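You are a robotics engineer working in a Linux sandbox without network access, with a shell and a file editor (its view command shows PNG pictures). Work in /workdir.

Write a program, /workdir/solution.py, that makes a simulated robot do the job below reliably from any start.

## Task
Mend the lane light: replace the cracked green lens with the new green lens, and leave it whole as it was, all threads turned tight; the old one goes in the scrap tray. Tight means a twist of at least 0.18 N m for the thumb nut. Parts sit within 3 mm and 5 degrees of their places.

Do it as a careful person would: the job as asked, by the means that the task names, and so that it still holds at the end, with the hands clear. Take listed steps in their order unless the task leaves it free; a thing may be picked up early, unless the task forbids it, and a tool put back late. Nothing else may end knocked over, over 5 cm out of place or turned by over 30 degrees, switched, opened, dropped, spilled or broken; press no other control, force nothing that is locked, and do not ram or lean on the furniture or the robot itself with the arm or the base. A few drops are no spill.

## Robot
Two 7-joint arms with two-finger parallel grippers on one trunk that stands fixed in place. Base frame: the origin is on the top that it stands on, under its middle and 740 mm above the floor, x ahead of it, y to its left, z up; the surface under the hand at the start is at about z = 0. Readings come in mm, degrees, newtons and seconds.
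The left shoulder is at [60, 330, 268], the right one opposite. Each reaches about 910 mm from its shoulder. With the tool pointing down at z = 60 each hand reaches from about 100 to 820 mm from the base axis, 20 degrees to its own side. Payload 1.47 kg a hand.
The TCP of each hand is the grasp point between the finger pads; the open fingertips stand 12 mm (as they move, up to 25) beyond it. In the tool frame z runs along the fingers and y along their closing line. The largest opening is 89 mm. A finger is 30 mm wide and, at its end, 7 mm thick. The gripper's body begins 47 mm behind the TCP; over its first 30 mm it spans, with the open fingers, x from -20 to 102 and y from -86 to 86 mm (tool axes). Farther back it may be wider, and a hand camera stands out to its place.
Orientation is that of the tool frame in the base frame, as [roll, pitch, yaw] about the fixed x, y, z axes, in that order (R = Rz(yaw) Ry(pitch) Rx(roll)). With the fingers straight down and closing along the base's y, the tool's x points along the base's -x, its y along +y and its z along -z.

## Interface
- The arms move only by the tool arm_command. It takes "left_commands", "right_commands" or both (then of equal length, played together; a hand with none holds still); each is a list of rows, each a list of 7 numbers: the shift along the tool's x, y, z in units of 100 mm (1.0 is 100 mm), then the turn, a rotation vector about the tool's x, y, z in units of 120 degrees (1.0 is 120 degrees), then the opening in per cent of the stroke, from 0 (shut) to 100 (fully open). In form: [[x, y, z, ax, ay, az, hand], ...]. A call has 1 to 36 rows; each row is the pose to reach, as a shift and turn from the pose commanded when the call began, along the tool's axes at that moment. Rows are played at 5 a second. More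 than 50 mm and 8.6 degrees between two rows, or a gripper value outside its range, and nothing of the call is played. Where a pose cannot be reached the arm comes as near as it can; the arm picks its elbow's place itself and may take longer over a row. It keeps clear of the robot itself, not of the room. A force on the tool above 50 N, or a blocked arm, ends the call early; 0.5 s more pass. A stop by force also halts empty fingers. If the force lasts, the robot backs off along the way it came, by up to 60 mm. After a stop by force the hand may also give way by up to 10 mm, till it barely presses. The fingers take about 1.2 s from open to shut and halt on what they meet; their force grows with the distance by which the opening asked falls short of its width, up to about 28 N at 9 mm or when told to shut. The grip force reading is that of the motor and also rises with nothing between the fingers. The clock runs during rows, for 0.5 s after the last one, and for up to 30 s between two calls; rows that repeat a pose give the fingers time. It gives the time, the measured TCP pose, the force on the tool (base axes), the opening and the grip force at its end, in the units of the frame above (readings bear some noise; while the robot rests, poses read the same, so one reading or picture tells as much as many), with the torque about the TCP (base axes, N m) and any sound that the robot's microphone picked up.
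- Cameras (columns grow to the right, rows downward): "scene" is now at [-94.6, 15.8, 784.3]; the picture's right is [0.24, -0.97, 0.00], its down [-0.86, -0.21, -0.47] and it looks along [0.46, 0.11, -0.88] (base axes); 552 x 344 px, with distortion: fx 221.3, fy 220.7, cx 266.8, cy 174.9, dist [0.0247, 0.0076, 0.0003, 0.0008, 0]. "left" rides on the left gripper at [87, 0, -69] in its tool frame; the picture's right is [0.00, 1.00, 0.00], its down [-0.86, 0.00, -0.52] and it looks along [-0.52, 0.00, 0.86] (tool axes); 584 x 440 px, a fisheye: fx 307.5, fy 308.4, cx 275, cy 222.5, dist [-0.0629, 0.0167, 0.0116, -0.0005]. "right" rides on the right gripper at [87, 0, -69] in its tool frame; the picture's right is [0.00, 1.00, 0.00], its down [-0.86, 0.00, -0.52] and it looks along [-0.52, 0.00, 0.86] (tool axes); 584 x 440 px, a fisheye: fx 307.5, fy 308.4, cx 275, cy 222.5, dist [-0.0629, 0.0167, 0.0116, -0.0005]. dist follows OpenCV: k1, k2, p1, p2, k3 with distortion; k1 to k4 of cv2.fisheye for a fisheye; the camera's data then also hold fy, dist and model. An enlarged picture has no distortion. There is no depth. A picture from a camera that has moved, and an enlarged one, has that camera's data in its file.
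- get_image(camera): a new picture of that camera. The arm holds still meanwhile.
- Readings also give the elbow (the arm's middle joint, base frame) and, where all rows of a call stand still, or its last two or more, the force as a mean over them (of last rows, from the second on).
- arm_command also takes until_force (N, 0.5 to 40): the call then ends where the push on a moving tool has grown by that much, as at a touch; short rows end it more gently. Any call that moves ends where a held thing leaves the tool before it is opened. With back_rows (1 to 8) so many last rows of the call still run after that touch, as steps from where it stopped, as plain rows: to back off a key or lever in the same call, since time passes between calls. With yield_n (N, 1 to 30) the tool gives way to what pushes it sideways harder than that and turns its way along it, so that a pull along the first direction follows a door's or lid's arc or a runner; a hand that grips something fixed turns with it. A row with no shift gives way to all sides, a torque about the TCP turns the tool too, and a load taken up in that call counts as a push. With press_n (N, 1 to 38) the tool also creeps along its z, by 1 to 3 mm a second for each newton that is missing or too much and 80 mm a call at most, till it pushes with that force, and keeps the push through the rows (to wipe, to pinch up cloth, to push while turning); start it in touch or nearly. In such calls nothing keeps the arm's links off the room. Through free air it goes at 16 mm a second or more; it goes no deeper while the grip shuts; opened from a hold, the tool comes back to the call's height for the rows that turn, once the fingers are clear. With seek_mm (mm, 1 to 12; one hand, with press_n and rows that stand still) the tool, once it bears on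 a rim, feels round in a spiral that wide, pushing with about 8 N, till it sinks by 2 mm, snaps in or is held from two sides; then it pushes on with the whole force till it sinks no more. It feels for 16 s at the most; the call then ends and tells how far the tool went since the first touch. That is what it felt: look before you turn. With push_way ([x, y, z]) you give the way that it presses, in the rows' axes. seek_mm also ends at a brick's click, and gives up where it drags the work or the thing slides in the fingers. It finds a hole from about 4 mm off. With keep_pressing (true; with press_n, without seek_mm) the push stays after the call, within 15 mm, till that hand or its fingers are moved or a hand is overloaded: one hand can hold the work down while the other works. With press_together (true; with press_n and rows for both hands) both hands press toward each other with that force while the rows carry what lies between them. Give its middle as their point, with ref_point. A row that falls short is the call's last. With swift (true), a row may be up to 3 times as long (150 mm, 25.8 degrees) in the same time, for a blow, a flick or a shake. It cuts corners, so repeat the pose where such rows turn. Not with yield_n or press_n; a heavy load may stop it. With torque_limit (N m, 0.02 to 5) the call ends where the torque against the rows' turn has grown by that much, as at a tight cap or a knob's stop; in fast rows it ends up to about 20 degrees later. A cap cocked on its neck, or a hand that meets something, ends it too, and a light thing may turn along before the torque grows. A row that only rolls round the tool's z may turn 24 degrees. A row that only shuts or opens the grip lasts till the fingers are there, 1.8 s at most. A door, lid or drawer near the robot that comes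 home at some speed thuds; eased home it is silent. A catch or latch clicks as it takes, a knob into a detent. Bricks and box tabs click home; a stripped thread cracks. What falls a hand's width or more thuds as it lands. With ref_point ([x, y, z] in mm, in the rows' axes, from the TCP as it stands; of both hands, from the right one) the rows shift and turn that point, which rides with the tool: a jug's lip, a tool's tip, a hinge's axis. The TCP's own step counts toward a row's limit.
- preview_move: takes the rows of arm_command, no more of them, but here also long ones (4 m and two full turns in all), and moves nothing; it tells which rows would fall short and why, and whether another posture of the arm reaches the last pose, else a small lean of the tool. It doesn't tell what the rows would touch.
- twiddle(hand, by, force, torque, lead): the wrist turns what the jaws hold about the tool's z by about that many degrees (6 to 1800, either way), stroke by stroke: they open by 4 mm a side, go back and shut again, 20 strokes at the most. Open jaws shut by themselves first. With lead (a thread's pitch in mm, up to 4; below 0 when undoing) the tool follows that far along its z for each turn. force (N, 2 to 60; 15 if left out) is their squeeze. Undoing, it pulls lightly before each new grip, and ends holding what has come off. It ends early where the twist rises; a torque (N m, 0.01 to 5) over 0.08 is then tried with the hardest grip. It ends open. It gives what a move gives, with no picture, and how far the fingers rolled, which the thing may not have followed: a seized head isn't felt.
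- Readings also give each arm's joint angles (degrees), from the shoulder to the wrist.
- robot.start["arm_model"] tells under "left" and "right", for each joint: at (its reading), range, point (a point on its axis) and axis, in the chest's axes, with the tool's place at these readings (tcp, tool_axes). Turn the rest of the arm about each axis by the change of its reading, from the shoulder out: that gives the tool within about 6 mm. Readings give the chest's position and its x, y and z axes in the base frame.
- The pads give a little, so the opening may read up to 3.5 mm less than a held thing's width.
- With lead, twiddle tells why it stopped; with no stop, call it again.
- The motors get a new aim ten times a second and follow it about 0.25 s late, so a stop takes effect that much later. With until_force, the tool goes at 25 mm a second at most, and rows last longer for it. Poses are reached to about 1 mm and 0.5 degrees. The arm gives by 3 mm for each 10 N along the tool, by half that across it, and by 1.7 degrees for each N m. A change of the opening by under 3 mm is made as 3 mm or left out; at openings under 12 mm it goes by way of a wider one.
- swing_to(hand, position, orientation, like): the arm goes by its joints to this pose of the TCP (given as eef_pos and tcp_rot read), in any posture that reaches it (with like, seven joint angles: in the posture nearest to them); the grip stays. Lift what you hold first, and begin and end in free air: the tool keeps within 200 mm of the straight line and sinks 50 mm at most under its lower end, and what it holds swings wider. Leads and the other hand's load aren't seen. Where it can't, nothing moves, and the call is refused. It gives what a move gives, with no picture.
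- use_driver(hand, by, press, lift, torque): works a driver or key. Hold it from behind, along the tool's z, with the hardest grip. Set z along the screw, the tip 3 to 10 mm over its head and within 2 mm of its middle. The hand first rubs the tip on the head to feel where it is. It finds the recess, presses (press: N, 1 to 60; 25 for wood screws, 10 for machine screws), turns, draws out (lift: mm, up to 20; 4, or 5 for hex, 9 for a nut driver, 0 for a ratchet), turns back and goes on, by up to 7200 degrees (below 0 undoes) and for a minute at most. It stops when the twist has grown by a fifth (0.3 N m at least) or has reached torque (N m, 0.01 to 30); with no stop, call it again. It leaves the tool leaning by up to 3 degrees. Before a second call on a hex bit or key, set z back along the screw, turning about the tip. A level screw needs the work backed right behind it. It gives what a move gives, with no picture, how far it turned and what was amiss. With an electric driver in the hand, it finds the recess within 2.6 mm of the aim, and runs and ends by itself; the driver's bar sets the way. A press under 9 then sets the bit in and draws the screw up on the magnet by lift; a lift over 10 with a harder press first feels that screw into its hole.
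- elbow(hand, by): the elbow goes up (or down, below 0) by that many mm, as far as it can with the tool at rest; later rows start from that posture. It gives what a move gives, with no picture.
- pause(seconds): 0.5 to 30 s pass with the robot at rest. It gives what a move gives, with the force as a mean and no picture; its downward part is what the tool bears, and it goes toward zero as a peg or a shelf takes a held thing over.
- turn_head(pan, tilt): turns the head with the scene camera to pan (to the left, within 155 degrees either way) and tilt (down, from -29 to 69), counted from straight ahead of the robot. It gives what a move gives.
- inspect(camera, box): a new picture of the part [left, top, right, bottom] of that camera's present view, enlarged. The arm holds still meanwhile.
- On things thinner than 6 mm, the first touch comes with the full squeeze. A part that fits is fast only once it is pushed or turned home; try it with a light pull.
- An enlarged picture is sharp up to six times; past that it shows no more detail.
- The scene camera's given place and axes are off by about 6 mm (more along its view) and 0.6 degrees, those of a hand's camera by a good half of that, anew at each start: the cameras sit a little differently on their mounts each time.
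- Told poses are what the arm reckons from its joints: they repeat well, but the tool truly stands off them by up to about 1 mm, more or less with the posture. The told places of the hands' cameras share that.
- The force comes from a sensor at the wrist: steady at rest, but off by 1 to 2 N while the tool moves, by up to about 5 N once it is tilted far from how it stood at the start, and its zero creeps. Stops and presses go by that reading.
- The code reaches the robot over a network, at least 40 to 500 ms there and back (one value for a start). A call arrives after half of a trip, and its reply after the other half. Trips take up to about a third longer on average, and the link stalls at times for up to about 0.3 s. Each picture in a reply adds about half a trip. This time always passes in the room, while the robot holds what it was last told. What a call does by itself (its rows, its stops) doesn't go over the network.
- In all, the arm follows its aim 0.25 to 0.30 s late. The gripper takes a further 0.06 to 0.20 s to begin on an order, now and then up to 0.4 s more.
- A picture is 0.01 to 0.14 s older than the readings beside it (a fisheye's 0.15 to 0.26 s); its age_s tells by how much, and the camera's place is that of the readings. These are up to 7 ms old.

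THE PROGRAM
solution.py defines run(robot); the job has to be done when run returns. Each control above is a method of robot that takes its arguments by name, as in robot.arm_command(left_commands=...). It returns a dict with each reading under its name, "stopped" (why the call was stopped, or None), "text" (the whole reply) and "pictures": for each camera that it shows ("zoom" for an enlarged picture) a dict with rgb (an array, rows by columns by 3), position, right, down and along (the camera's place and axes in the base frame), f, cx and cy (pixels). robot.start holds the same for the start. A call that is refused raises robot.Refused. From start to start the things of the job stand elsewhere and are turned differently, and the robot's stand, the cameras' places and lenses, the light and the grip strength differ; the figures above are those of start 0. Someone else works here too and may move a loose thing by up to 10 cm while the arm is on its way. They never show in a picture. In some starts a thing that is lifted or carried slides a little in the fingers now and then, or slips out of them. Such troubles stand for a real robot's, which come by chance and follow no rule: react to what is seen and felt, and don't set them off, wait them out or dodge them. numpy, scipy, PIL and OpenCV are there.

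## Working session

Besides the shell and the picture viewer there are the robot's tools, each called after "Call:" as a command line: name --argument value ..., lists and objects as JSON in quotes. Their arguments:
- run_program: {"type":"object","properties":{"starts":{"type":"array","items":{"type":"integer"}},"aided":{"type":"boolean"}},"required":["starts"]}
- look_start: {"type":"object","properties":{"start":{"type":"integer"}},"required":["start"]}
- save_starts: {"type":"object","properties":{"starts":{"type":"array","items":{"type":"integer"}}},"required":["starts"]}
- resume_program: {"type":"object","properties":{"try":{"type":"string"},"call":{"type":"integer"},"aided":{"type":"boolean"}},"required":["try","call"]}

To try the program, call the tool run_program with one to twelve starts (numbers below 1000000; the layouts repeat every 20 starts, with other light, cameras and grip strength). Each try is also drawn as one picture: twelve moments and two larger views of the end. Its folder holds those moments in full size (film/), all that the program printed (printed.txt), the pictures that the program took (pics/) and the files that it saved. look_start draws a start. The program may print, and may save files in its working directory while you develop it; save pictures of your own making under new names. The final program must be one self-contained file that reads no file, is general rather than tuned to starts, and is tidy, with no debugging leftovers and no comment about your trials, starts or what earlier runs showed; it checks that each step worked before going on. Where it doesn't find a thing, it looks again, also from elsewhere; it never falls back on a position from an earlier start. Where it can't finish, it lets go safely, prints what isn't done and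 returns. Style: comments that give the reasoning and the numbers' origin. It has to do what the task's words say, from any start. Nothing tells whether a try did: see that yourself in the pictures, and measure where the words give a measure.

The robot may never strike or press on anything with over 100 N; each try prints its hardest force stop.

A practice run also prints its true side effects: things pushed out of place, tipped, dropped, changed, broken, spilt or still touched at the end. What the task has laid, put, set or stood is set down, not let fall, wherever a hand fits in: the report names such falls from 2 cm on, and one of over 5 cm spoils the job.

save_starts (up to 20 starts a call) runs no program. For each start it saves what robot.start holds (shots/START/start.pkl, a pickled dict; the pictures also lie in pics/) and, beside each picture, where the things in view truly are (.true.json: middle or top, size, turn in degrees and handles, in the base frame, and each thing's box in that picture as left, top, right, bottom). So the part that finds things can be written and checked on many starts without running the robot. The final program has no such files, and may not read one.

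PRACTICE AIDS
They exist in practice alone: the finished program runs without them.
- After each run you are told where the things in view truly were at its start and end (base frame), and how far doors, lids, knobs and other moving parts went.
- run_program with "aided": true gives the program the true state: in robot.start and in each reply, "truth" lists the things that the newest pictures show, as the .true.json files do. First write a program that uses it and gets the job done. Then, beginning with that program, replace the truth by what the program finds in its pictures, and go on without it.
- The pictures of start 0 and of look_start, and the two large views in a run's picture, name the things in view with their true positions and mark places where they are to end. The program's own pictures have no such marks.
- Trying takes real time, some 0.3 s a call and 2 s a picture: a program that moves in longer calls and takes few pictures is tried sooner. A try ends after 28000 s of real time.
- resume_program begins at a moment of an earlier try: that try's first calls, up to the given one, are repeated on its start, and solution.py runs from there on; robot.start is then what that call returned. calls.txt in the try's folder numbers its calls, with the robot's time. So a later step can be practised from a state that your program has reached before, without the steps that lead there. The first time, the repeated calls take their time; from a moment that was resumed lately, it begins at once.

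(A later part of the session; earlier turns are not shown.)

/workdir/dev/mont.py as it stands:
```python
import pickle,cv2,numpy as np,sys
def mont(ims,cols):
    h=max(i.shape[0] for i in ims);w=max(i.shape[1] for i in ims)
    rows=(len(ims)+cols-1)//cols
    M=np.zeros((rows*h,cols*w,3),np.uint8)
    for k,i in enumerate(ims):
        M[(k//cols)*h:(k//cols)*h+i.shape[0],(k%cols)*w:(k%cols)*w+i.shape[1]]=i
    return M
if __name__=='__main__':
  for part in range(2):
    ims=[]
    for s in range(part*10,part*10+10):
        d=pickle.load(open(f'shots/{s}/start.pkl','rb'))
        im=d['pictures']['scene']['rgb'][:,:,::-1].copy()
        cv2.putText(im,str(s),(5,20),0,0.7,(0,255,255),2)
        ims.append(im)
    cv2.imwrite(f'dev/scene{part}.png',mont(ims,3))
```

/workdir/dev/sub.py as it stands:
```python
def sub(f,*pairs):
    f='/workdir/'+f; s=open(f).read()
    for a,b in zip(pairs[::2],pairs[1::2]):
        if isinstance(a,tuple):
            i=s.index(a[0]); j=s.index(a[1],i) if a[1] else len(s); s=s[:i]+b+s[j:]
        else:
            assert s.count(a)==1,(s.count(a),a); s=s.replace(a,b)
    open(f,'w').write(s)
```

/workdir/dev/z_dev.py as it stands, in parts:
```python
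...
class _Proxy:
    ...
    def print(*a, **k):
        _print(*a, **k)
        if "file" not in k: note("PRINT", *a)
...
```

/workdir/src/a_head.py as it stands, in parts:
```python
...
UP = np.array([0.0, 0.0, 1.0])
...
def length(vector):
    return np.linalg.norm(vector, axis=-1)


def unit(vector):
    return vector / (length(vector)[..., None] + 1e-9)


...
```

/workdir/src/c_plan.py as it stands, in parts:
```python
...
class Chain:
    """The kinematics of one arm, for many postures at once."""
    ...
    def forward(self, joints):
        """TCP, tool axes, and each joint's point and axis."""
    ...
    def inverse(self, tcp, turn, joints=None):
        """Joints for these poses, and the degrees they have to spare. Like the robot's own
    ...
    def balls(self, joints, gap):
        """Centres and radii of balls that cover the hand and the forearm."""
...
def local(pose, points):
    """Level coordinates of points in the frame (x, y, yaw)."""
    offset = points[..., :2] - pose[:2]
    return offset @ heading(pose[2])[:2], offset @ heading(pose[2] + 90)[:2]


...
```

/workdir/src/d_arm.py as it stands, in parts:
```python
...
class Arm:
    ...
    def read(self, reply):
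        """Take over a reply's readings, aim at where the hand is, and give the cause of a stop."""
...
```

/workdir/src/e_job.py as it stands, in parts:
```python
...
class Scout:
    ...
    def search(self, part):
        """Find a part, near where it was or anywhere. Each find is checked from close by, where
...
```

```bash
cd /workdir && for d in runs/014*; do echo $d; grep -c . $d/log.txt; grep -i -n "refus" $d/log.txt | head -5; done
```

```text
runs/014_start0
706
632:[982]   # 458 swing_to {'hand': 'left', 'position': [226.0, -104.4, 335.0], 'like': [62.5, -31.0, 5.8, 150.9, -20.2, 11.1, 27.0], 'orientation': [180.0, -50.0, -60.0]} REFUSED it found no way there; nothing moved
runs/014_start1
430
363:[686]   # 262 swing_to {'hand': 'left', 'position': [173.2, -100.2, 260.0], 'like': [58.4, 24.0, -0.2, 86.9, 30.3, 109.4, -142.2], 'orientation': [180.0, -50.0, 160.0]} REFUSED it found no way there; nothing moved
406:[761]   # 295 swing_to {'hand': 'right', 'position': [165.6, -97.5, 260.0], 'like': [39.7, -30.5, -4.1, 144.2, 30.4, 90.7, 50.2], 'orientation': [180.0, 40.0, -20.0]} REFUSED it found no way there; nothing moved
407:[761]   # 296 swing_to {'hand': 'right', 'position': [162.1, -90.1, 260.0], 'like': [68.0, -7.0, 0.2, 120.8, -1.2, 106.2, -1.8], 'orientation': [180.0, 40.0, 70.0]} REFUSED it found no way there; nothing moved
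408:[761]   # 297 swing_to {'hand': 'right', 'position': [161.2, -89.8, 260.0], 'like': [71.6, -7.5, 0.6, 121.4, -5.1, 105.8, -7.4], 'orientation': [180.0, 40.0, 80.0]} REFUSED it found no way there; nothing moved
409:[761]   # 298 swing_to {'hand': 'right', 'position': [165.2, -98.4, 260.0], 'like': [37.8, -36.4, -4.5, 148.8, 32.9, 87.5, 57.1], 'orientation': [180.0, 40.0, -30.0]} REFUSED it found no way there; nothing moved
runs/014_start10
637
runs/014_start2
547
363:[659]   # 262 swing_to {'hand': 'right', 'position': [173.7, 52.6, 260.0], 'like': [52.5, 1.3, -3.3, 118.4, 41.2, 91.3, -131.7], 'orientation': [180.0, -50.0, 170.0]} REFUSED it found no way there; nothing moved
398:[712]   # 289 swing_to {'hand': 'right', 'position': [165.8, 55.0, 260.0], 'like': [58.0, 0.7, -2.5, 115.0, 32.0, 89.8, 48.0], 'orientation': [180.0, 40.0, 0.0]} REFUSED it found no way there; nothing moved
runs/014_start4
1025
runs/014_start5
529
327:[591]   # 242 swing_to {'hand': 'right', 'position': [189.6, 27.4, 260.0], 'like': [52.3, -15.0, -3.9, 133.2, 39.6, 75.2, 63.4], 'orientation': [180.0, 40.0, -30.0]} REFUSED it found no way there; nothing moved
328:[591]   # 243 swing_to {'hand': 'right', 'position': [190.2, 30.9, 260.0], 'like': [55.1, 4.0, -2.0, 110.2, 26.4, 96.6, 38.8], 'orientation': [180.0, 40.0, 10.0]} REFUSED it found no way there; nothing moved
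329:[591]   # 244 swing_to {'hand': 'right', 'position': [190.3, 30.0, 260.0], 'like': [53.6, -0.2, -2.5, 115.7, 30.0, 92.0, 44.7], 'orientation': [180.0, 40.0, 0.0]} REFUSED it found no way there; nothing moved
330:[591]   # 245 swing_to {'hand': 'right', 'position': [190.2, 29.1, 260.0], 'like': [52.6, -4.8, -3.0, 121.4, 33.5, 86.9, 50.6], 'orientation': [180.0, 40.0, -10.0]} REFUSED it found no way there; nothing moved
331:[591]   # 246 swing_to {'hand': 'right', 'position': [189.9, 28.2, 260.0], 'like': [52.1, -9.7, -3.4, 127.3, 36.7, 81.4, 56.8], 'orientation': [180.0, 40.0, -20.0]} REFUSED it found no way there; nothing moved
runs/014_start6
455
339:[627]   # 247 swing_to {'hand': 'left', 'position': [280.7, 77.5, 260.0], 'like': [69.2, -24.0, 4.4, 140.9, -38.1, 77.0, -63.4], 'orientation': [180.0, 40.0, -150.0]} REFUSED it found no way there; nothing moved
391:[698]   # 283 swing_to {'hand': 'right', 'position': [173.9, 52.7, 260.0], 'like': [52.5, 1.4, -3.3, 118.3, 41.2, 91.3, -131.7], 'orientation': [180.0, -50.0, 170.0]} REFUSED it found no way there; nothing moved
392:[698]   # 284 swing_to {'hand': 'right', 'position': [174.1, 55.1, 260.0], 'like': [53.6, 7.0, -2.6, 110.9, 37.1, 97.3, -136.3], 'orientation': [180.0, -50.0, 180.0]} REFUSED it found no way there; nothing moved
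431:[760]   # 313 swing_to {'hand': 'right', 'position': [166.0, 55.1, 260.0], 'like': [58.0, 0.8, -2.5, 114.9, 32.0, 89.8, 48.0], 'orientation': [180.0, 40.0, 0.0]} REFUSED it found no way there; nothing moved
432:[760]   # 314 swing_to {'hand': 'right', 'position': [165.9, 56.1, 260.0], 'like': [59.2, 5.2, -2.0, 109.1, 28.4, 94.8, 42.1], 'orientation': [180.0, 40.0, 10.0]} REFUSED it found no way there; nothing moved
runs/014_start7
585
384:[779]   # 278 swing_to {'hand': 'left', 'position': [162.1, 99.4, 260.0], 'like': [67.5, -8.7, 0.2, 122.5, -1.5, 106.1, -2.2], 'orientation': [180.0, 40.0, -70.0]} REFUSED it found no way there; nothing moved
385:[779]   # 279 swing_to {'hand': 'left', 'position': [165.5, 106.9, 260.0], 'like': [38.1, -31.7, -4.1, 144.9, 29.7, 91.9, 49.3], 'orientation': [180.0, 40.0, 20.0]} REFUSED it found no way there; nothing moved
386:[779]   # 280 swing_to {'hand': 'left', 'position': [161.1, 99.2, 260.0], 'like': [71.2, -9.3, 0.7, 123.2, -5.3, 105.7, -7.8], 'orientation': [180.0, 40.0, -80.0]} REFUSED it found no way there; nothing moved
387:[779]   # 281 swing_to {'hand': 'left', 'position': [160.1, 99.1, 260.0], 'like': [74.8, -10.4, 1.1, 124.5, -9.1, 104.9, -13.3], 'orientation': [-180.0, 40.0, -90.0]} REFUSED it found no way there; nothing moved
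388:[779]   # 282 swing_to {'hand': 'left', 'position': [165.1, 107.8, 260.0], 'like': [36.0, -37.6, -4.5, 149.4, 32.2, 88.9, 56.2], 'orientation': [180.0, 40.0, 30.0]} REFUSED it found no way there; nothing moved
```

```bash
cd /workdir && cat > dev/t_swing.py <<'E'
exec(open('/workdir/dev/L.py').read())
import re,ast
st=pickle.load(open('shots/0/start.pkl','rb'))
ch={s:Chain(st['arm_model'][s],np.array(st['chest position'])) for s in ('left','right')}
R=[]
for f in sorted(glob.glob('runs/01[0-9]*/log.txt')):
    q={};p={};rot={}
    for l in open(f):
        m=re.search(r"# (\d+) (\w+) (\{.*?\}) (.*)",l)
        if not m: continue
        n,name,o,rest=m.groups()
        try:o=ast.literal_eval(o)
        except Exception: continue
        side=o.get('hand') or o.get('camera') or ('left' if 'left_commands' in o else 'right')
        if name=='swing_to':
            if side in q:
                c=ch[side]
                first,_=c.inverse(p[side][None],rot[side][None],q[side][None])
                J=np.linspace(first[0],o['like'],31)
                P,T,pts,_=c.forward(J)
                d=unit(P[-1]-P[0]); L=length(P[-1]-P[0])
                s=np.clip((P-P[0])@d,0,L); stray=length(P-P[0]-s[:,None]*d).max()
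                sink=min(P[0,2],P[-1,2])-P[:,2].min()
                R.append(('REFUSED' in rest,stray,sink,f.split('/')[1],n))
            if 'REFUSED' not in rest:
                q[side]=np.array(ast.literal_eval(re.search(r"q (\[.*?\])",rest).group(1)))
                rot[side]=Rotation.from_euler('xyz',o['orientation'],degrees=True).as_matrix()
        mm=re.search(r"p (\[.*?\])",rest)
        if mm and side in ch: p[side]=np.array(ast.literal_eval(mm.group(1)))
ok=[r for r in R if not r[0]]
print(len(ok),'ok; max stray',sorted([round(r[1]) for r in ok])[-10:],'max sink',sorted([round(r[2]) for r in ok])[-20:])
for r in R:
    if r[0]: print(round(r[1]),round(r[2]),r[3:])
E
python dev/t_swing.py
```

```text
1888 ok; max stray [263, 268, 272, 274, 278, 281, 284, 284, 291, 293] max sink [38, 39, 39, 40, 40, 40, 42, 42, 43, 44, 45, 47, 51, 51, 53, 53, 53, 53, 58, 60]
34 3 ('011_start10', '90')
29 0 ('011_start3', '92')
25 0 ('011_start3', '93')
37 0 ('011_start3', '94')
47 0 ('011_start3', '95')
26 0 ('011_start3', '96')
29 0 ('011_start3', '141')
24 0 ('011_start3', '142')
38 0 ('011_start3', '143')
48 0 ('011_start3', '144')
24 0 ('011_start3', '145')
125 0 ('011_start3', '146')
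104 0 ('011_start8', '90')
135 0 ('011_start8', '91')
146 0 ('011_start8', '92')
73 0 ('011_start8', '93')
94 0 ('011_start8', '94')
114 0 ('011_start8', '95')
227 0 ('012_start6', '112')
65 58 ('014_start0', '458')
22 5 ('014_start1', '262')
1 0 ('014_start1', '295')
22 8 ('014_start1', '296')
27 11 ('014_start1', '297')
1 1 ('014_start1', '298')
33 15 ('014_start1', '299')
40 20 ('014_start1', '300')
1 0 ('014_start1', '302')
22 8 ('014_start1', '303')
27 11 ('014_start1', '304')
1 1 ('014_start1', '305')
33 15 ('014_start1', '306')
40 20 ('014_start1', '307')
1 0 ('014_start1', '309')
22 8 ('014_start1', '310')
27 11 ('014_start1', '311')
1 1 ('014_start1', '312')
33 15 ('014_start1', '313')
40 20 ('014_start1', '314')
1 1 ('014_start2', '262')
1 1 ('014_start2', '289')
1 1 ('014_start5', '242')
1 0 ('014_start5', '243')
1 0 ('014_start5', '244')
0 0 ('014_start5', '245')
1 0 ('014_start5', '246')
1 0 ('014_start5', '247')
1 1 ('014_start5', '249')
1 0 ('014_start5', '250')
1 0 ('014_start5', '251')
0 0 ('014_start5', '252')
1 0 ('014_start5', '253')
1 0 ('014_start5', '254')
1 1 ('014_start5', '256')
1 0 ('014_start5', '257')
1 0 ('014_start5', '258')
0 0 ('014_start5', '259')
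1 0 ('014_start5', '260')
1 0 ('014_start5', '261')
1 1 ('014_start5', '263')
1 0 ('014_start5', '264')
1 0 ('014_start5', '265')
0 0 ('014_start5', '266')
1 0 ('014_start5', '267')
1 0 ('014_start5', '268')
1 1 ('014_start5', '270')
1 0 ('014_start5', '271')
1 0 ('014_start5', '272')
0 0 ('014_start5', '273')
1 0 ('014_start5', '274')
1 0 ('014_start5', '275')
1 1 ('014_start5', '277')
1 0 ('014_start5', '278')
1 0 ('014_start5', '279')
0 0 ('014_start5', '280')
1 0 ('014_start5', '281')
1 0 ('014_start5', '282')
1 1 ('014_start5', '284')
1 0 ('014_start5', '285')
1 0 ('014_start5', '286')
0 0 ('014_start5', '287')
1 0 ('014_start5', '288')
1 0 ('014_start5', '289')
1 1 ('014_start5', '291')
1 0 ('014_start5', '292')
1 0 ('014_start5', '293')
0 0 ('014_start5', '294')
1 0 ('014_start5', '295')
1 0 ('014_start5', '296')
1 1 ('014_start5', '298')
1 0 ('014_start5', '299')
1 0 ('014_start5', '300')
0 0 ('014_start5', '301')
1 0 ('014_start5', '302')
1 0 ('014_start5', '303')
1 1 ('014_start5', '305')
1 0 ('014_start5', '306')
1 0 ('014_start5', '307')
0 0 ('014_start5', '308')
1 0 ('014_start5', '309')
1 0 ('014_start5', '310')
1 1 ('014_start5', '312')
1 0 ('014_start5', '313')
1 0 ('014_start5', '314')
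0 0 ('014_start5', '315')
1 0 ('014_start5', '316')
1 0 ('014_start5', '317')
1 1 ('014_start5', '319')
1 0 ('014_start5', '320')
1 0 ('014_start5', '321')
0 0 ('014_start5', '322')
1 0 ('014_start5', '323')
1 0 ('014_start5', '324')
1 1 ('014_start5', '326')
1 0 ('014_start5', '327')
1 0 ('014_start5', '328')
0 0 ('014_start5', '329')
1 0 ('014_start5', '330')
1 0 ('014_start5', '331')
1 1 ('014_start5', '333')
1 0 ('014_start5', '334')
1 0 ('014_start5', '335')
0 0 ('014_start5', '336')
1 0 ('014_start5', '337')
1 0 ('014_start5', '338')
1 1 ('014_start5', '340')
1 0 ('014_start5', '341')
1 0 ('014_start5', '342')
0 0 ('014_start5', '343')
1 0 ('014_start5', '344')
1 0 ('014_start5', '345')
1 1 ('014_start5', '347')
1 0 ('014_start5', '348')
1 0 ('014_start5', '349')
0 0 ('014_start5', '350')
1 0 ('014_start5', '351')
1 0 ('014_start5', '352')
1 1 ('014_start5', '354')
1 0 ('014_start5', '355')
1 0 ('014_start5', '356')
0 0 ('014_start5', '357')
1 0 ('014_start5', '358')
1 0 ('014_start5', '359')
1 1 ('014_start5', '361')
1 0 ('014_start5', '362')
1 0 ('014_start5', '363')
0 0 ('014_start5', '364')
1 0 ('014_start5', '365')
1 0 ('014_start5', '366')
1 1 ('014_start5', '368')
1 0 ('014_start5', '369')
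1 0 ('014_start5', '370')
0 0 ('014_start5', '371')
1 0 ('014_start5', '372')
1 0 ('014_start5', '373')
1 1 ('014_start5', '375')
1 0 ('014_start5', '376')
1 0 ('014_start5', '377')
0 0 ('014_start5', '378')
1 0 ('014_start5', '379')
1 0 ('014_start5', '380')
1 1 ('014_start5', '382')
1 0 ('014_start5', '383')
1 0 ('014_start5', '384')
0 0 ('014_start5', '385')
1 0 ('014_start5', '386')
1 0 ('014_start5', '387')
1 1 ('014_start5', '389')
1 0 ('014_start5', '390')
1 0 ('014_start5', '391')
0 0 ('014_start5', '392')
1 0 ('014_start5', '393')
1 0 ('014_start5', '394')
1 1 ('014_start5', '396')
1 0 ('014_start5', '397')
1 0 ('014_start5', '398')
0 0 ('014_start5', '399')
1 0 ('014_start5', '400')
1 0 ('014_start5', '401')
1 1 ('014_start5', '403')
1 0 ('014_start5', '404')
1 0 ('014_start5', '405')
0 0 ('014_start5', '406')
1 0 ('014_start5', '407')
1 0 ('014_start5', '408')
1 1 ('014_start5', '410')
1 0 ('014_start5', '411')
1 0 ('014_start5', '412')
0 0 ('014_start5', '413')
1 0 ('014_start5', '414')
1 0 ('014_start5', '415')
0 0 ('014_start6', '247')
1 0 ('014_start6', '283')
1 1 ('014_start6', '284')
1 0 ('014_start6', '313')
1 0 ('014_start6', '314')
2 0 ('014_start6', '315')
3 1 ('014_start6', '316')
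1 0 ('014_start6', '317')
1 1 ('014_start6', '318')
1 0 ('014_start6', '320')
1 0 ('014_start6', '321')
2 0 ('014_start6', '322')
3 0 ('014_start6', '323')
1 0 ('014_start6', '324')
1 0 ('014_start6', '325')
1 0 ('014_start6', '327')
1 0 ('014_start6', '328')
2 0 ('014_start6', '329')
3 0 ('014_start6', '330')
1 0 ('014_start6', '331')
1 0 ('014_start6', '332')
19 8 ('014_start7', '278')
1 0 ('014_start7', '279')
24 11 ('014_start7', '280')
29 14 ('014_start7', '281')
1 0 ('014_start7', '282')
35 18 ('014_start7', '283')
19 8 ('014_start7', '285')
1 0 ('014_start7', '286')
24 11 ('014_start7', '287')
29 14 ('014_start7', '288')
1 0 ('014_start7', '289')
35 18 ('014_start7', '290')
19 8 ('014_start7', '292')
1 0 ('014_start7', '293')
24 11 ('014_start7', '294')
29 14 ('014_start7', '295')
1 0 ('014_start7', '296')
35 18 ('014_start7', '297')
19 8 ('014_start7', '299')
1 0 ('014_start7', '300')
24 11 ('014_start7', '301')
29 14 ('014_start7', '302')
1 0 ('014_start7', '303')
35 18 ('014_start7', '304')
19 8 ('014_start7', '306')
1 0 ('014_start7', '307')
24 11 ('014_start7', '308')
29 14 ('014_start7', '309')
1 0 ('014_start7', '310')
35 18 ('014_start7', '311')
19 8 ('014_start7', '313')
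1 0 ('014_start7', '314')
24 11 ('014_start7', '315')
29 14 ('014_start7', '316')
1 0 ('014_start7', '317')
35 18 ('014_start7', '318')
19 8 ('014_start7', '320')
1 0 ('014_start7', '321')
24 11 ('014_start7', '322')
29 14 ('014_start7', '323')
1 0 ('014_start7', '324')
35 18 ('014_start7', '325')
19 8 ('014_start7', '327')
1 0 ('014_start7', '328')
24 11 ('014_start7', '329')
29 14 ('014_start7', '330')
1 0 ('014_start7', '331')
35 18 ('014_start7', '332')
19 8 ('014_start7', '334')
1 0 ('014_start7', '335')
24 11 ('014_start7', '336')
29 14 ('014_start7', '337')
1 0 ('014_start7', '338')
35 18 ('014_start7', '339')
19 8 ('014_start7', '341')
1 0 ('014_start7', '342')
24 11 ('014_start7', '343')
29 14 ('014_start7', '344')
1 0 ('014_start7', '345')
35 18 ('014_start7', '346')
19 8 ('014_start7', '348')
1 0 ('014_start7', '349')
24 11 ('014_start7', '350')
29 14 ('014_start7', '351')
1 0 ('014_start7', '352')
35 18 ('014_start7', '353')
19 8 ('014_start7', '355')
1 0 ('014_start7', '356')
24 11 ('014_start7', '357')
29 14 ('014_start7', '358')
1 0 ('014_start7', '359')
35 18 ('014_start7', '360')
19 8 ('014_start7', '362')
1 0 ('014_start7', '363')
24 11 ('014_start7', '364')
29 14 ('014_start7', '365')
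1 0 ('014_start7', '366')
35 18 ('014_start7', '367')
19 8 ('014_start7', '369')
1 0 ('014_start7', '370')
24 11 ('014_start7', '371')
29 14 ('014_start7', '372')
1 0 ('014_start7', '373')
35 18 ('014_start7', '374')
19 8 ('014_start7', '376')
1 0 ('014_start7', '377')
24 11 ('014_start7', '378')
29 14 ('014_start7', '379')
1 0 ('014_start7', '380')
35 18 ('014_start7', '381')
19 8 ('014_start7', '383')
1 0 ('014_start7', '384')
24 11 ('014_start7', '385')
29 14 ('014_start7', '386')
1 0 ('014_start7', '387')
35 18 ('014_start7', '388')
19 8 ('014_start7', '390')
1 0 ('014_start7', '391')
24 11 ('014_start7', '392')
29 14 ('014_start7', '393')
1 0 ('014_start7', '394')
35 18 ('014_start7', '395')
19 8 ('014_start7', '397')
1 0 ('014_start7', '398')
24 11 ('014_start7', '399')
29 14 ('014_start7', '400')
1 0 ('014_start7', '401')
35 18 ('014_start7', '402')
19 8 ('014_start7', '404')
1 0 ('014_start7', '405')
24 11 ('014_start7', '406')
29 14 ('014_start7', '407')
1 0 ('014_start7', '408')
35 18 ('014_start7', '409')
19 8 ('014_start7', '411')
1 0 ('014_start7', '412')
24 11 ('014_start7', '413')
29 14 ('014_start7', '414')
1 0 ('014_start7', '415')
35 18 ('014_start7', '416')
19 8 ('014_start7', '418')
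1 0 ('014_start7', '419')
24 11 ('014_start7', '420')
29 14 ('014_start7', '421')
1 0 ('014_start7', '422')
35 18 ('014_start7', '423')
19 8 ('014_start7', '425')
1 0 ('014_start7', '426')
24 11 ('014_start7', '427')
29 14 ('014_start7', '428')
1 0 ('014_start7', '429')
35 18 ('014_start7', '430')
19 8 ('014_start7', '432')
1 0 ('014_start7', '433')
24 11 ('014_start7', '434')
29 14 ('014_start7', '435')
1 0 ('014_start7', '436')
35 18 ('014_start7', '437')
19 8 ('014_start7', '439')
1 0 ('014_start7', '440')
24 11 ('014_start7', '441')
29 14 ('014_start7', '442')
1 0 ('014_start7', '443')
35 18 ('014_start7', '444')
19 8 ('014_start7', '446')
1 0 ('014_start7', '447')
24 11 ('014_start7', '448')
29 14 ('014_start7', '449')
1 0 ('014_start7', '450')
35 18 ('014_start7', '451')
```

```bash
cd /workdir && sed -n 316,327p runs/014_start5/log.txt | cut -c1-330; echo; sed -n 354,366p runs/014_start2/log.txt | grep swing | cut -c1-330;  echo; sed -n 330,342p runs/014_start6/log.txt | grep swing | cut -c1-330; echo; grep -n swing runs/011_start3/log.txt | grep -B1 -A1 -E "# (92|96) " | cut -c1-330
```

```text
[574]   # 232 swing_to {'hand': 'left', 'position': [220.7, 674.4, 450.0], 'like': [-65.0, -14.3, 0.0, 95.0, 0.0, 99.3, 0.0], 'orientation': [180.0, 0.0, 65.0]} p [221.0, 674.0, 450.2] gap 71.0 F [0.1, -0.4, -0.7] q [-62.6, -14.2, -1.8, 94.8, -0.5, 99.5, 0.4] 
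[576]   # 233 swing_to {'hand': 'right', 'position': [437.6, -316.6, 373.9], 'like': [-9.1, -12.6, -3.4, 107.9, 22.2, 95.5, -58.8], 'orientation': [-158.5, -13.8, 43.8]} p [437.2, -317.0, 373.8] gap 71.3 F [-0.4, -0.1, 0.2] q [-8.5, -12.6, -4.0, 107.9, 22.0, 95.5, -58.7] 
[579]   # 234 swing_to {'hand': 'right', 'position': [218.4, 27.3, 335.0], 'like': [43.9, -10.8, -4.6, 120.8, 45.1, 91.7, -118.2], 'orientation': [180.0, -50.0, 150.0]} p [218.0, 27.4, 335.0] gap 71.3 F [-0.3, -0.2, 0.1] q [42.4, -10.9, -3.0, 120.8, 45.1, 91.8, -118.2] 
[579]   # 235 preview_move {'right_commands': [-2.31, -0.0, 1.94, 80]} every row is in reach 
[582]   # 236 arm_command {'right_commands': [-1.58, -0.0, 1.33, 80]} p [217.9, 26.8, 128.4] gap 71.3 F [-0.4, -0.1, 0.1] 
[582]   # 237 get_image {'camera': 'right'}  
[582] sight red lens [209.2   31.78   0.  ] [-0.87  0.5   0.  ] 0.93
[583]   # 238 arm_command {'right_commands': [-0.34, -0.01, 0.29, 80]} p [217.9, 27.1, 82.6] gap 71.3 F [-0.6, -0.2, 0.3] 
[586]   # 239 arm_command {'right_commands': [-0.38, -0.0, 0.32, 80], 'until_force': 6} p [218.1, 27.2, 32.8] gap 71.3 F [-0.6, -0.1, 0.0] 
[588]   # 240 arm_command {'right_commands': [0.0, 0.0, 0.0, 0]} p [218.1, 27.1, 32.8] gap 54.5 F [-0.5, -0.2, 0.2] 
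[591]   # 241 arm_command {'right_commands': [1.74, 0.0, -1.46, 0]} p [218.0, 26.5, 260.5] gap 54.5 F [-0.4, -0.2, -0.2] 
[591]   # 242 swing_to {'hand': 'right', 'position': [189.6, 27.4, 260.0], 'like': [52.3, -15.0, -3.9, 133.2, 39.6, 75.2, 63.4], 'orientation': [180.0, 40.0, -30.0]} REFUSED it found no way there; nothing moved

[659]   # 262 swing_to {'hand': 'right', 'position': [173.7, 52.6, 260.0], 'like': [52.5, 1.3, -3.3, 118.4, 41.2, 91.3, -131.7], 'orientation': [180.0, -50.0, 170.0]} REFUSED it found no way there; nothing moved
[664]   # 263 swing_to {'hand': 'right', 'position': [173.9, 55.0, 260.0], 'like': [53.6, 7.0, -2.6, 110.9, 37.1, 97.3, -136.3], 'orientation': [180.0, -50.0, 180.0]} p [174.8, 55.6, 260.0] gap 55.1 F [-0.2, 0.4, -0.5] q [48.7, 7.2, 2.7, 110.6, 36.5, 97.0, -135.8] 

[616]   # 239 swing_to {'hand': 'left', 'position': [325.5, 79.2, 260.0], 'like': [63.6, -25.0, 6.4, 146.5, -52.1, 68.7, 114.0], 'orientation': [180.0, -50.0, 19.9]} p [325.4, 78.5, 259.8] gap 71.1 F [-3.3, 3.6, 2.3] q [60.7, -25.0, 9.0, 146.4, -51.2, 68.0, 113.3] 
[627]   # 247 swing_to {'hand': 'left', 'position': [280.7, 77.5, 260.0], 'like': [69.2, -24.0, 4.4, 140.9, -38.1, 77.0, -63.4], 'orientation': [180.0, 40.0, -150.0]} REFUSED it found no way there; nothing moved
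[630]   # 248 swing_to {'hand': 'left', 'position': [290.3, 80.1, 260.0], 'like': [34.0, 0.5, -1.9, 113.6, 20.4, 100.6, 29.6], 'orientation': [180.0, 40.0, 0.0]} p [290.7, 80.2, 259.6] gap 54.7 F [2.4, -1.0, -3.2] q [36.4, 0.5, -4.3, 113.6, 20.3, 100.5, 29.4] 

127:[309]   # 85 swing_to {'hand': 'right', 'position': [307.6, 242.0, 335.0], 'like': [66.6, 35.3, -0.0, 50.2, -0.0, 94.6, 136.6], 'orientation': [180.0, 0.0, -70.0]} p [307.8, 242.5, 334.8] gap 54.7 F [0.1, -0.2, -0.4] q [67.9, 35.6, -2.4, 49.6, 1.2, 94.9, 135.9] 
138:[312]   # 92 swing_to {'hand': 'right', 'position': [161.5, -164.5, 260.0], 'like': [71.5, -22.9, 1.6, 135.9, -10.8, 105.4, -16.5], 'orientation': [180.0, 40.0, 90.0]} REFUSED it found no way there; nothing moved
139:[312]   # 93 swing_to {'hand': 'right', 'position': [162.4, -164.5, 260.0], 'like': [67.3, -21.3, 1.1, 134.4, -7.5, 106.1, -11.4], 'orientation': [180.0, 40.0, 80.0]} REFUSED it found no way there; nothing moved
--
141:[312]   # 95 swing_to {'hand': 'right', 'position': [159.7, -164.8, 260.0], 'like': [79.8, -27.9, 2.5, 140.3, -17.1, 103.3, -26.9], 'orientation': [180.0, 40.0, 110.0]} REFUSED it found no way there; nothing moved
142:[312]   # 96 swing_to {'hand': 'right', 'position': [163.2, -164.8, 260.0], 'like': [63.0, -20.3, 0.6, 133.5, -4.2, 106.6, -6.3], 'orientation': [180.0, 40.0, 70.0]} REFUSED it found no way there; nothing moved
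143:[316]   # 97 swing_to {'hand': 'right', 'position': [165.9, -172.2, 260.0], 'like': [21.8, -43.2, -4.2, 151.6, 26.7, 98.7, 47.0], 'orientation': [180.0, 40.0, -30.0]} p [165.9, -172.5, 259.7] gap 54.7 F [0.8, 0.0, -0.1] q [22.8, -43.3, -4.9, 151.7, 26.4, 98.4, 47.7] 
```

```bash
cd /workdir && cat > dev/t_swing.py <<'E'
exec(open('/workdir/dev/L.py').read())
import re,ast
st=pickle.load(open('shots/0/start.pkl','rb'))
ch={s:Chain(st['arm_model'][s],np.array(st['chest position'])) for s in ('left','right')}
R=[];seen=set()
for f in sorted(glob.glob('runs/01[0-9]*/log.txt')):
    q={};p={};rot={};gap={}; light=leaf=None
    for l in open(f):
        if '] leaflet' in l: leaf=np.array(l.split('[')[2].split(']')[0].split(),float)
        if '] light' in l: light=np.array(l.split('[')[2].split(']')[0].split(),float)
        m=re.search(r"# (\d+) (\w+) (\{.*?\}) (.*)",l)
        if not m: continue
        n,name,o,rest=m.groups()
        try:o=ast.literal_eval(o)
        except Exception: continue
        side=o.get('hand') or o.get('camera') or ('left' if 'left_commands' in o else 'right')
        if name=='swing_to':
            key=(f,str(o['like']))
            if side in q and leaf is not None and key not in seen:
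                seen.add(key)
                c=ch[side]
                first,_=c.inverse(p[side][None],rot[side][None],q[side][None])
                J=np.linspace(first[0],o['like'],31)
                P,T,pts,_=c.forward(J)
                C,r=c.balls(J,gap[side])
                post=(np.hypot(np.maximum(length(C[...,:2]-light)-9,0),np.maximum(C[...,2]-184,0))-r).min()
                u,v=local(leaf,C); s=np.radians(62.5); z=C[...,2]
                lf=(np.max([z-263,abs(u)-210,v-193,z*np.cos(s)-v*np.sin(s)],axis=0)-r).min()
                mast=(length(C[...,:2]-(-25,0))-65-r).min()
                oth=ch['left' if side=='right' else 'right'].shoulder
                other=(length(C[...,:2]-oth[:2])-r).min(); own=(length(C[:,:-4,:2]-c.shoulder[:2])-r[:-4]).min()
                tilt=np.degrees(np.arccos(np.clip(-T[:,2,2],-1,1)))
                ang=np.degrees(Rotation.from_matrix(T[0].T@T[-1]).magnitude())
                # tilt of a held thing
                up=np.degrees(np.arccos(np.clip((T@(T[0].T@UP))[:,2],-1,1)))
                R.append(('REFUSED' in rest,post,lf,mast,other,own,tilt.max(),ang,up.max(),up[-1],gap[side],f.split('/')[1],n))
            if 'REFUSED' not in rest:
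                q[side]=np.array(ast.literal_eval(re.search(r"q (\[.*?\])",rest).group(1)))
                rot[side]=Rotation.from_euler('xyz',o['orientation'],degrees=True).as_matrix()
        mm=re.search(r"p (\[.*?\]) gap ([\d.]+)",rest)
        if mm and side in ch: p[side]=np.array(ast.literal_eval(mm.group(1))); gap[side]=float(mm.group(2))
pickle.dump(R,open('/tmp/R.pkl','wb'))
ok=np.array([r[1:-2] for r in R if not r[0]])
print('post leaf mast other own tilt ang upmax upend gap')
print(len(ok),np.percentile(ok,[0,1,5,95,99,100],axis=0).round())
c={}
for r in R:
    if r[0]:
        c[r[-2]]=c.get(r[-2],0)+1
        if c[r[-2]]<=4: print(np.array(r[1:-2]).round(),r[-2:])
E
python dev/t_swing.py
```

```text
Traceback (most recent call last):
  File "/workdir/dev/t_swing.py", line 26, in <module>
    post=(np.hypot(np.maximum(length(C[...,:2]-light)-9,0),np.maximum(C[...,2]-184,0))-r).min()
                                     ~~~~~~~~~^~~~~~
TypeError: unsupported operand type(s) for -: 'float' and 'NoneType'
```

```bash
cd /workdir && sed -i "s/if '\] light' in l: light=.*/if '] calib' in l: light=np.array(l.split('[')[2].split(']')[0].split(),float)[:2]/" dev/t_swing.py && python dev/t_swing.py
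```

```text
post leaf mast other own tilt ang upmax upend gap
970 [[ 34.   8.   4. 105.  94.   0.   0.   0.   0.  30.]
 [ 48.  25.  21. 153. 138.   0.   0.   0.   0.  31.]
 [ 57.  45.  42. 168. 158.   0.   0.   0.   0.  32.]
 [384. 287. 309. 649. 388.  50. 170.  90.  90.  89.]
 [492. 433. 362. 682. 438.  50. 180.  90.  90.  89.]
 [605. 788. 406. 740. 518.  50. 180.  90.  90.  89.]]
[236. 215.  75. 160. 404.  40. 106.  40.  40.  55.] ('011_start10', '90')
[133. 236.  61. 203. 161.  40. 161.  40.  40.  55.] ('011_start3', '92')
[119. 226.  85. 205. 165.  40. 152.  40.  40.  55.] ('011_start3', '93')
[136. 246.  39. 187. 157.  40. 171.  40.  40.  55.] ('011_start3', '94')
[139. 252.  18. 173. 154.  40. 180.  40.  40.  55.] ('011_start3', '95')
[108. 182. 131. 208. 149.  40.  79.  40.  40.  55.] ('011_start8', '90')
[127. 194. 131. 208. 126.  40.  56.  40.  40.  55.] ('011_start8', '91')
[135. 203. 131. 208. 117.  40.  50.  40.  40.  55.] ('011_start8', '92')
[140. 277.   6. 172. 121.  40. 161.  40.  40.  55.] ('011_start8', '93')
[182.  76. 151. 271. 322.   0. 145.   0.   0.  80.] ('012_start6', '112')
[100. 270.  54. 241. 232.  50.  92.  90.  90.  32.] ('014_start0', '458')
[101. 225.  44. 191. 226.  50. 126.  90.  90.  55.] ('014_start1', '262')
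[ 83. 213. 114. 393. 170.  50. 166.  90.  90.  54.] ('014_start1', '295')
[107. 258.  68. 264. 170.  50. 109.  90.  90.  54.] ('014_start1', '296')
[112. 263.  64. 245. 169.  50. 104.  90.  90.  54.] ('014_start1', '297')
[ 96. 146.  98. 221. 331.  50. 173.  90.  90.  55.] ('014_start2', '262')
[110. 108. 123. 264. 315.  50. 152.  90.  90.  54.] ('014_start5', '243')
[110. 108. 125. 273. 315.  50. 159.  90.  90.  54.] ('014_start5', '244')
[106. 108. 125. 281. 315.  50. 166.  90.  90.  54.] ('014_start5', '245')
[ 99. 108. 119. 288. 309.  50. 173.  90.  90.  54.] ('014_start5', '246')
[113. 118.  91. 194. 332.  50. 166.  90.  90.  56.] ('014_start6', '283')
[112. 115.  91. 190. 342.  50. 173.  90.  90.  56.] ('014_start6', '284')
[ 95. 127.  98. 230. 325.  50. 166.  90.  90.  54.] ('014_start6', '313')
[101. 127.  97. 224. 325.  50. 159.  90.  90.  54.] ('014_start6', '314')
[ 99. 166.  71. 273. 179.  50. 120.  90.  90.  56.] ('014_start7', '278')
[ 76. 166. 118. 380. 178.  50. 180.  90.  90.  56.] ('014_start7', '279')
[101. 166.  66. 254. 178.  50. 114.  90.  90.  56.] ('014_start7', '280')
[104. 166.  48. 241. 177.  50. 109.  90.  90.  56.] ('014_start7', '281')
```

```bash
cd /workdir && sed -n 127,138p runs/011_start3/log.txt | cut -c1-220; echo; grep -E "# (8[3-9]|9[0-7]) " runs/011_start8/log.txt | cut -c1-300; echo;  grep -E "# (109|11[0-3]) " runs/012_start6/log.txt | cut -c1-300
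```

```text
[309]   # 85 swing_to {'hand': 'right', 'position': [307.6, 242.0, 335.0], 'like': [66.6, 35.3, -0.0, 50.2, -0.0, 94.6, 136.6], 'orientation': [180.0, 0.0, -70.0]} p [307.8, 242.5, 334.8] gap 54.7 F [0.1, -0.2, -0.4] q [
[309]   # 86 preview_move {'right_commands': [0.0, -0.0, 0.75, 0]} every row is in reach 
[310]   # 87 arm_command {'right_commands': [0.0, -0.0, 0.75, 0]} p [307.5, 242.5, 260.8] gap 54.7 F [0.1, -0.1, -0.4] 
[310]   # 88 get_image {'camera': 'right'}  
[310]       truth cracked green lens [307.0, 240.0, 248.0] 125.0 40
[310] tray close [312.2  241.79  90.08] 1.0
[312]   # 89 arm_command {'right_commands': [0.0, 0.0, -1.4, 0]} p [307.5, 241.0, 371.7] gap 54.7 F [0.2, 0.1, -0.6] 
[312] PRINT cracked lens: the right hand fell short
[312]   # 90 get_image {'camera': 'right'}  
[312]       truth cracked green lens [307.0, 239.0, 359.0] 124.0 40
[312]   # 91 get_image {'camera': 'right'}  
[312]   # 92 swing_to {'hand': 'right', 'position': [161.5, -164.5, 260.0], 'like': [71.5, -22.9, 1.6, 135.9, -10.8, 105.4, -16.5], 'orientation': [180.0, 40.0, 90.0]} REFUSED it found no way there; nothing moved

[312]   # 83 get_image {'camera': 'right'}  
[317]   # 84 swing_to {'hand': 'right', 'position': [308.8, 239.5, 260.0], 'like': [66.4, 30.6, -0.0, 69.9, 0.0, 79.5, 136.4], 'orientation': [180.0, 0.0, -70.0]} p [308.9, 239.7, 259.9] gap 54.8 F [0.7, -0.3, -0.4] q [67.3, 30.6, -1.2, 70.0, 0.4, 79.3, 136.2] 
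[317]   # 85 preview_move {'right_commands': [0.0, 0.0, 0.0, 0]} every row is in reach 
[317]   # 86 get_image {'camera': 'right'}  
[319]   # 87 arm_command {'right_commands': [0.0, 0.0, -1.4, 0]} p [309.2, 238.8, 373.5] gap 54.8 F [0.3, 0.1, -0.2] 
[319]   # 88 get_image {'camera': 'right'}  
[319]   # 89 get_image {'camera': 'right'}  
[319]   # 90 swing_to {'hand': 'right', 'position': [189.5, -194.9, 260.0], 'like': [26.9, -27.6, -2.3, 139.9, 15.3, 104.3, 24.1], 'orientation': [180.0, 40.0, 0.0]} REFUSED it found no way there; nothing moved
[319]   # 91 swing_to {'hand': 'right', 'position': [188.9, -197.5, 260.0], 'like': [14.5, -38.9, -3.7, 148.6, 23.7, 100.8, 40.3], 'orientation': [180.0, 40.0, -30.0]} REFUSED it found no way there; nothing moved
[319]   # 92 swing_to {'hand': 'right', 'position': [188.3, -198.2, 260.0], 'like': [10.6, -44.1, -4.2, 152.0, 26.2, 99.7, 46.3], 'orientation': [180.0, 40.0, -40.0]} REFUSED it found no way there; nothing moved
[319]   # 93 swing_to {'hand': 'right', 'position': [181.1, -191.0, 260.0], 'like': [82.3, -41.5, 4.0, 150.4, -25.1, 100.2, -43.4], 'orientation': [180.0, 40.0, 130.0]} REFUSED it found no way there; nothing moved
[319]   # 94 swing_to {'hand': 'right', 'position': [189.5, -194.0, 260.0], 'like': [31.1, -25.2, -1.8, 137.8, 12.2, 105.3, 18.9], 'orientation': [180.0, 40.0, 10.0]} REFUSED it found no way there; nothing moved
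[319]   # 95 swing_to {'hand': 'right', 'position': [189.5, -195.8, 260.0], 'like': [22.7, -30.8, -2.8, 142.5, 18.3, 103.2, 29.3], 'orientation': [180.0, 40.0, -10.0]} REFUSED it found no way there; nothing moved

[353]   # 109 arm_command {'right_commands': [0.0, -0.0, -2.17, 90]} p [360.2, 79.3, 260.5] gap 80.2 F [0.0, -0.4, -0.7] 
[357]   # 110 arm_command {'left_commands': [0.0, 0.0, 0.0, 90]} p [220.1, 674.3, 449.8] gap 80.2 F [-0.5, 0.6, -0.3] 
[358]   # 111 arm_command {'right_commands': [0.0, -0.0, -0.75, 90]} p [359.8, 79.4, 335.1] gap 80.2 F [-0.1, -0.4, -0.5] 
[358]   # 112 swing_to {'hand': 'right', 'position': [220.6, -674.4, 450.0], 'like': [-65.0, -14.3, 0.0, 95.0, -0.0, 99.3, -0.0], 'orientation': [180.0, 0.0, -65.0]} REFUSED it found no way there; nothing moved
[360]   # 113 pause {'seconds': 1.5} p [359.7, 79.5, 334.8] gap 80.2 F [0.0, -0.2, -0.5] 
```

```bash
cd /workdir && python - <<'E'
import sys; sys.path.insert(0,'dev')
from sub import sub
sub('dev/t_swing.py',"R.append(('REFUSED' in rest,post,lf,mast,other,own,tilt.max(),ang,up.max(),up[-1],gap[side],f.split('/')[1],n))",
"""loc=np.einsum('nji,nj->ni',T,P[0]-P)
                if gap[side]<60 and up[-1]>60: R.append(('REFUSED' in rest,*loc[-1],loc[:,2].min(),P[0,2],P[-1,2],*(J[-1]-J[0]),gap[side],f.split('/')[1],n))""",
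("ok=np.array",None),"""c={}
for r in sorted(R,key=lambda r:r[4]):
    k=(r[-2],r[0],int(r[-1])//8); c[k]=c.get(k,0)+1
    if c[k]<=1 and r[-2]>'014': print('R' if r[0] else '.',np.array(r[1:-2]).round().astype(int).tolist(),r[-2][9:],r[-1])
""")
E
python dev/t_swing.py | head -90
```

```text
. [-208, 118, -249, -249, 335, 335, 24, 48, 5, -31, -88, -59, -17, 56] 1 146
. [-73, -4, -204, -205, 335, 260, 1, -14, -4, 49, 10, -125, 4, 32] 0 459
. [-163, 44, -195, -195, 260, 260, -1, -36, -5, 53, 69, -25, -91, 55] 5 215
. [-137, -46, -163, -163, 335, 335, -2, -20, 3, 39, -19, -108, 30, 55] 0 337
. [-136, 108, -162, -162, 335, 335, 21, 27, 9, -13, -94, -42, 10, 56] 1 207
R [-128, -42, -153, -153, 335, 335, -9, -22, 5, 41, -15, -107, 36, 32] 0 458
. [-121, 24, -144, -145, 260, 260, -40, -16, 11, 35, -23, -108, 75, 55] 7 138
. [-114, 43, -136, -136, 400, 400, -7, -24, -8, 35, 62, -76, -41, 55] 1 264
. [-110, -73, -132, -132, 336, 335, -8, -13, -11, 24, 72, -61, -57, 55] 0 227
. [-98, 184, -117, -117, 260, 260, 8, 35, 2, -42, -81, 27, 62, 56] 6 144
. [-78, -379, -93, -93, 260, 260, 44, -38, 19, 60, -58, -100, -11, 31] 0 389
. [-70, -22, -86, -91, 260, 259, 2, -33, 6, 55, -19, -111, 0, 55] 0 203
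. [-31, -365, 26, -85, 335, 335, 77, -35, -3, 38, -30, -4, 137, 56] 7 220
. [73, 278, -61, -69, 260, 260, 44, 25, 9, -35, -14, 11, 172, 56] 7 163
. [-56, 87, -66, -66, 260, 260, 14, 7, 2, -6, 3, 9, -183, 55] 2 207
. [49, 0, 59, -59, 260, 260, 41, -30, 4, 38, -94, -30, 49, 32] 2 326
. [67, -43, -58, -58, 261, 260, 16, -7, 7, 3, -17, 1, 166, 54] 4 339
. [19, -25, -16, -57, 260, 260, 29, 33, 9, -40, -73, 45, 79, 56] 5 159
. [27, 0, -23, -55, 260, 260, -27, 26, -11, -33, 72, 33, -84, 55] 6 248
. [-18, -17, 16, -50, 260, 260, -26, 38, -11, -49, 84, 45, -66, 31] 2 346
. [-13, -9, 11, -49, 260, 260, -33, -17, -14, 16, 60, -17, -99, 54] 10 261
. [-25, 1, 21, -48, 260, 260, -18, 53, -6, -80, 86, 75, -67, 46] 10 354
. [57, -269, -48, -48, 260, 260, 6, 53, -10, -61, 76, 36, -69, 56] 1 230
. [9, -29, 10, -44, 260, 260, 31, -34, 1, 56, -70, -37, 87, 31] 10 362
. [52, -277, -44, -44, 260, 260, -1, 62, -10, -64, 76, 29, -61, 56] 0 165
. [-36, -43, -44, -44, 260, 259, -3, -22, -5, 27, 33, -31, -137, 54] 10 143
. [43, 23, -38, -42, 261, 260, -18, -3, -8, -2, 33, 6, -142, 54] 4 166
. [-26, 0, 22, -38, 260, 260, 31, -53, 7, 56, -66, -57, 61, 46] 4 433
. [39, 40, -33, -38, 260, 260, -21, -22, -1, 30, 56, -33, -99, 56] 2 145
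. [39, -36, -32, -36, 260, 260, -12, 45, -10, -50, 70, 57, -69, 31] 4 392
R [-14, 7, 12, -36, 260, 260, 49, 28, 9, -29, -53, 14, 106, 54] 1 300
. [10, -5, 10, -34, 260, 260, -38, -1, 1, 6, 51, -1, -114, 56] 4 319
R [-12, -11, 9, -33, 261, 260, 46, 12, 6, -16, -46, 6, 119, 56] 7 283
. [25, 12, 29, -27, 260, 260, 30, -42, 7, 55, -61, -42, 101, 55] 6 227
. [-11, -363, -14, -26, 260, 260, 60, 51, 4, -56, 0, 20, -190, 56] 7 255
R [21, -8, -18, -18, 260, 260, 9, -2, -1, -1, -9, -2, 183, 54] 5 246
R [-7, -14, 6, -18, 261, 260, 35, 16, 5, -20, -35, 8, 136, 56] 7 278
. [0, 14, 0, -12, 260, 260, 18, -10, 4, 19, -29, -9, 147, 56] 4 146
. [0, -12, -1, -10, 260, 260, 10, 50, 5, -52, -36, 47, 119, 54] 5 179
R [4, 10, -3, -8, 260, 260, 8, 17, 5, -27, -25, 19, 157, 54] 6 316
. [7, 1, -5, -5, 260, 260, 15, -1, -8, -4, -10, 0, 176, 54] 2 290
. [2, -15, 2, -5, 260, 260, 8, 35, -1, -32, 3, 39, 225, 31] 4 441
. [6, 3, -4, -5, 260, 261, 9, -14, -5, 14, 0, -20, 197, 54] 2 171
. [1, 7, -1, -5, 260, 260, 2, -31, -5, 35, 13, -35, 212, 54] 2 227
R [5, 7, -4, -4, 260, 260, 10, 8, 3, -10, -10, 1, 175, 54] 1 295
. [3, 4, -3, -4, 261, 260, 6, 21, 2, -23, -19, 17, 161, 55] 10 163
. [-13, 251, 10, -1, 260, 260, 49, 56, 5, -62, -17, 14, 161, 55] 0 354
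. [3, -4, 3, -1, 260, 260, -4, -10, 1, 15, -19, -18, 180, 32] 10 348
. [3, -346, 4, 0, 260, 260, 21, 37, -2, -42, 44, 6, -122, 55] 0 259
. [31, 225, 38, 0, 260, 260, -28, 30, -5, -30, 53, -8, -111, 55] 0 290
. [-49, 250, 40, 0, 260, 260, 50, 60, 6, -69, -20, 20, 156, 31] 0 407
. [-29, 371, 24, 0, 336, 336, 37, 10, -4, -12, 17, -9, -206, 54] 1 171
R [37, 191, 44, 0, 260, 260, -15, 35, -3, -39, 45, 7, -120, 55] 1 262
. [134, -279, 159, 0, 260, 261, -66, -39, -11, 44, 28, -29, -144, 55] 10 247
R [5, 1, 6, 0, 260, 260, 25, 0, -31, 3, 9, 2, -180, 55] 2 262
. [5, 0, 6, 0, 260, 260, 26, 6, -31, -4, 5, 8, -185, 55] 2 263
. [186, -65, 220, 0, 261, 260, -55, 0, -17, 5, 16, 1, -164, 56] 4 198
. [254, -104, 301, 0, 261, 259, -64, 3, -4, -1, 6, 6, -179, 31] 4 372
. [-82, -217, 68, 0, 335, 335, 12, -46, 4, 56, 6, -65, -241, 54] 6 190
R [26, 23, 30, 0, 261, 260, -5, -5, -7, 11, 11, -1, -178, 56] 6 283
. [20, 30, 22, 0, 261, 260, -3, 6, -6, -4, 3, 10, -187, 56] 6 285
. [3, 1, 3, 0, 260, 260, -3, 12, 2, -14, 0, 14, -186, 56] 7 199
```

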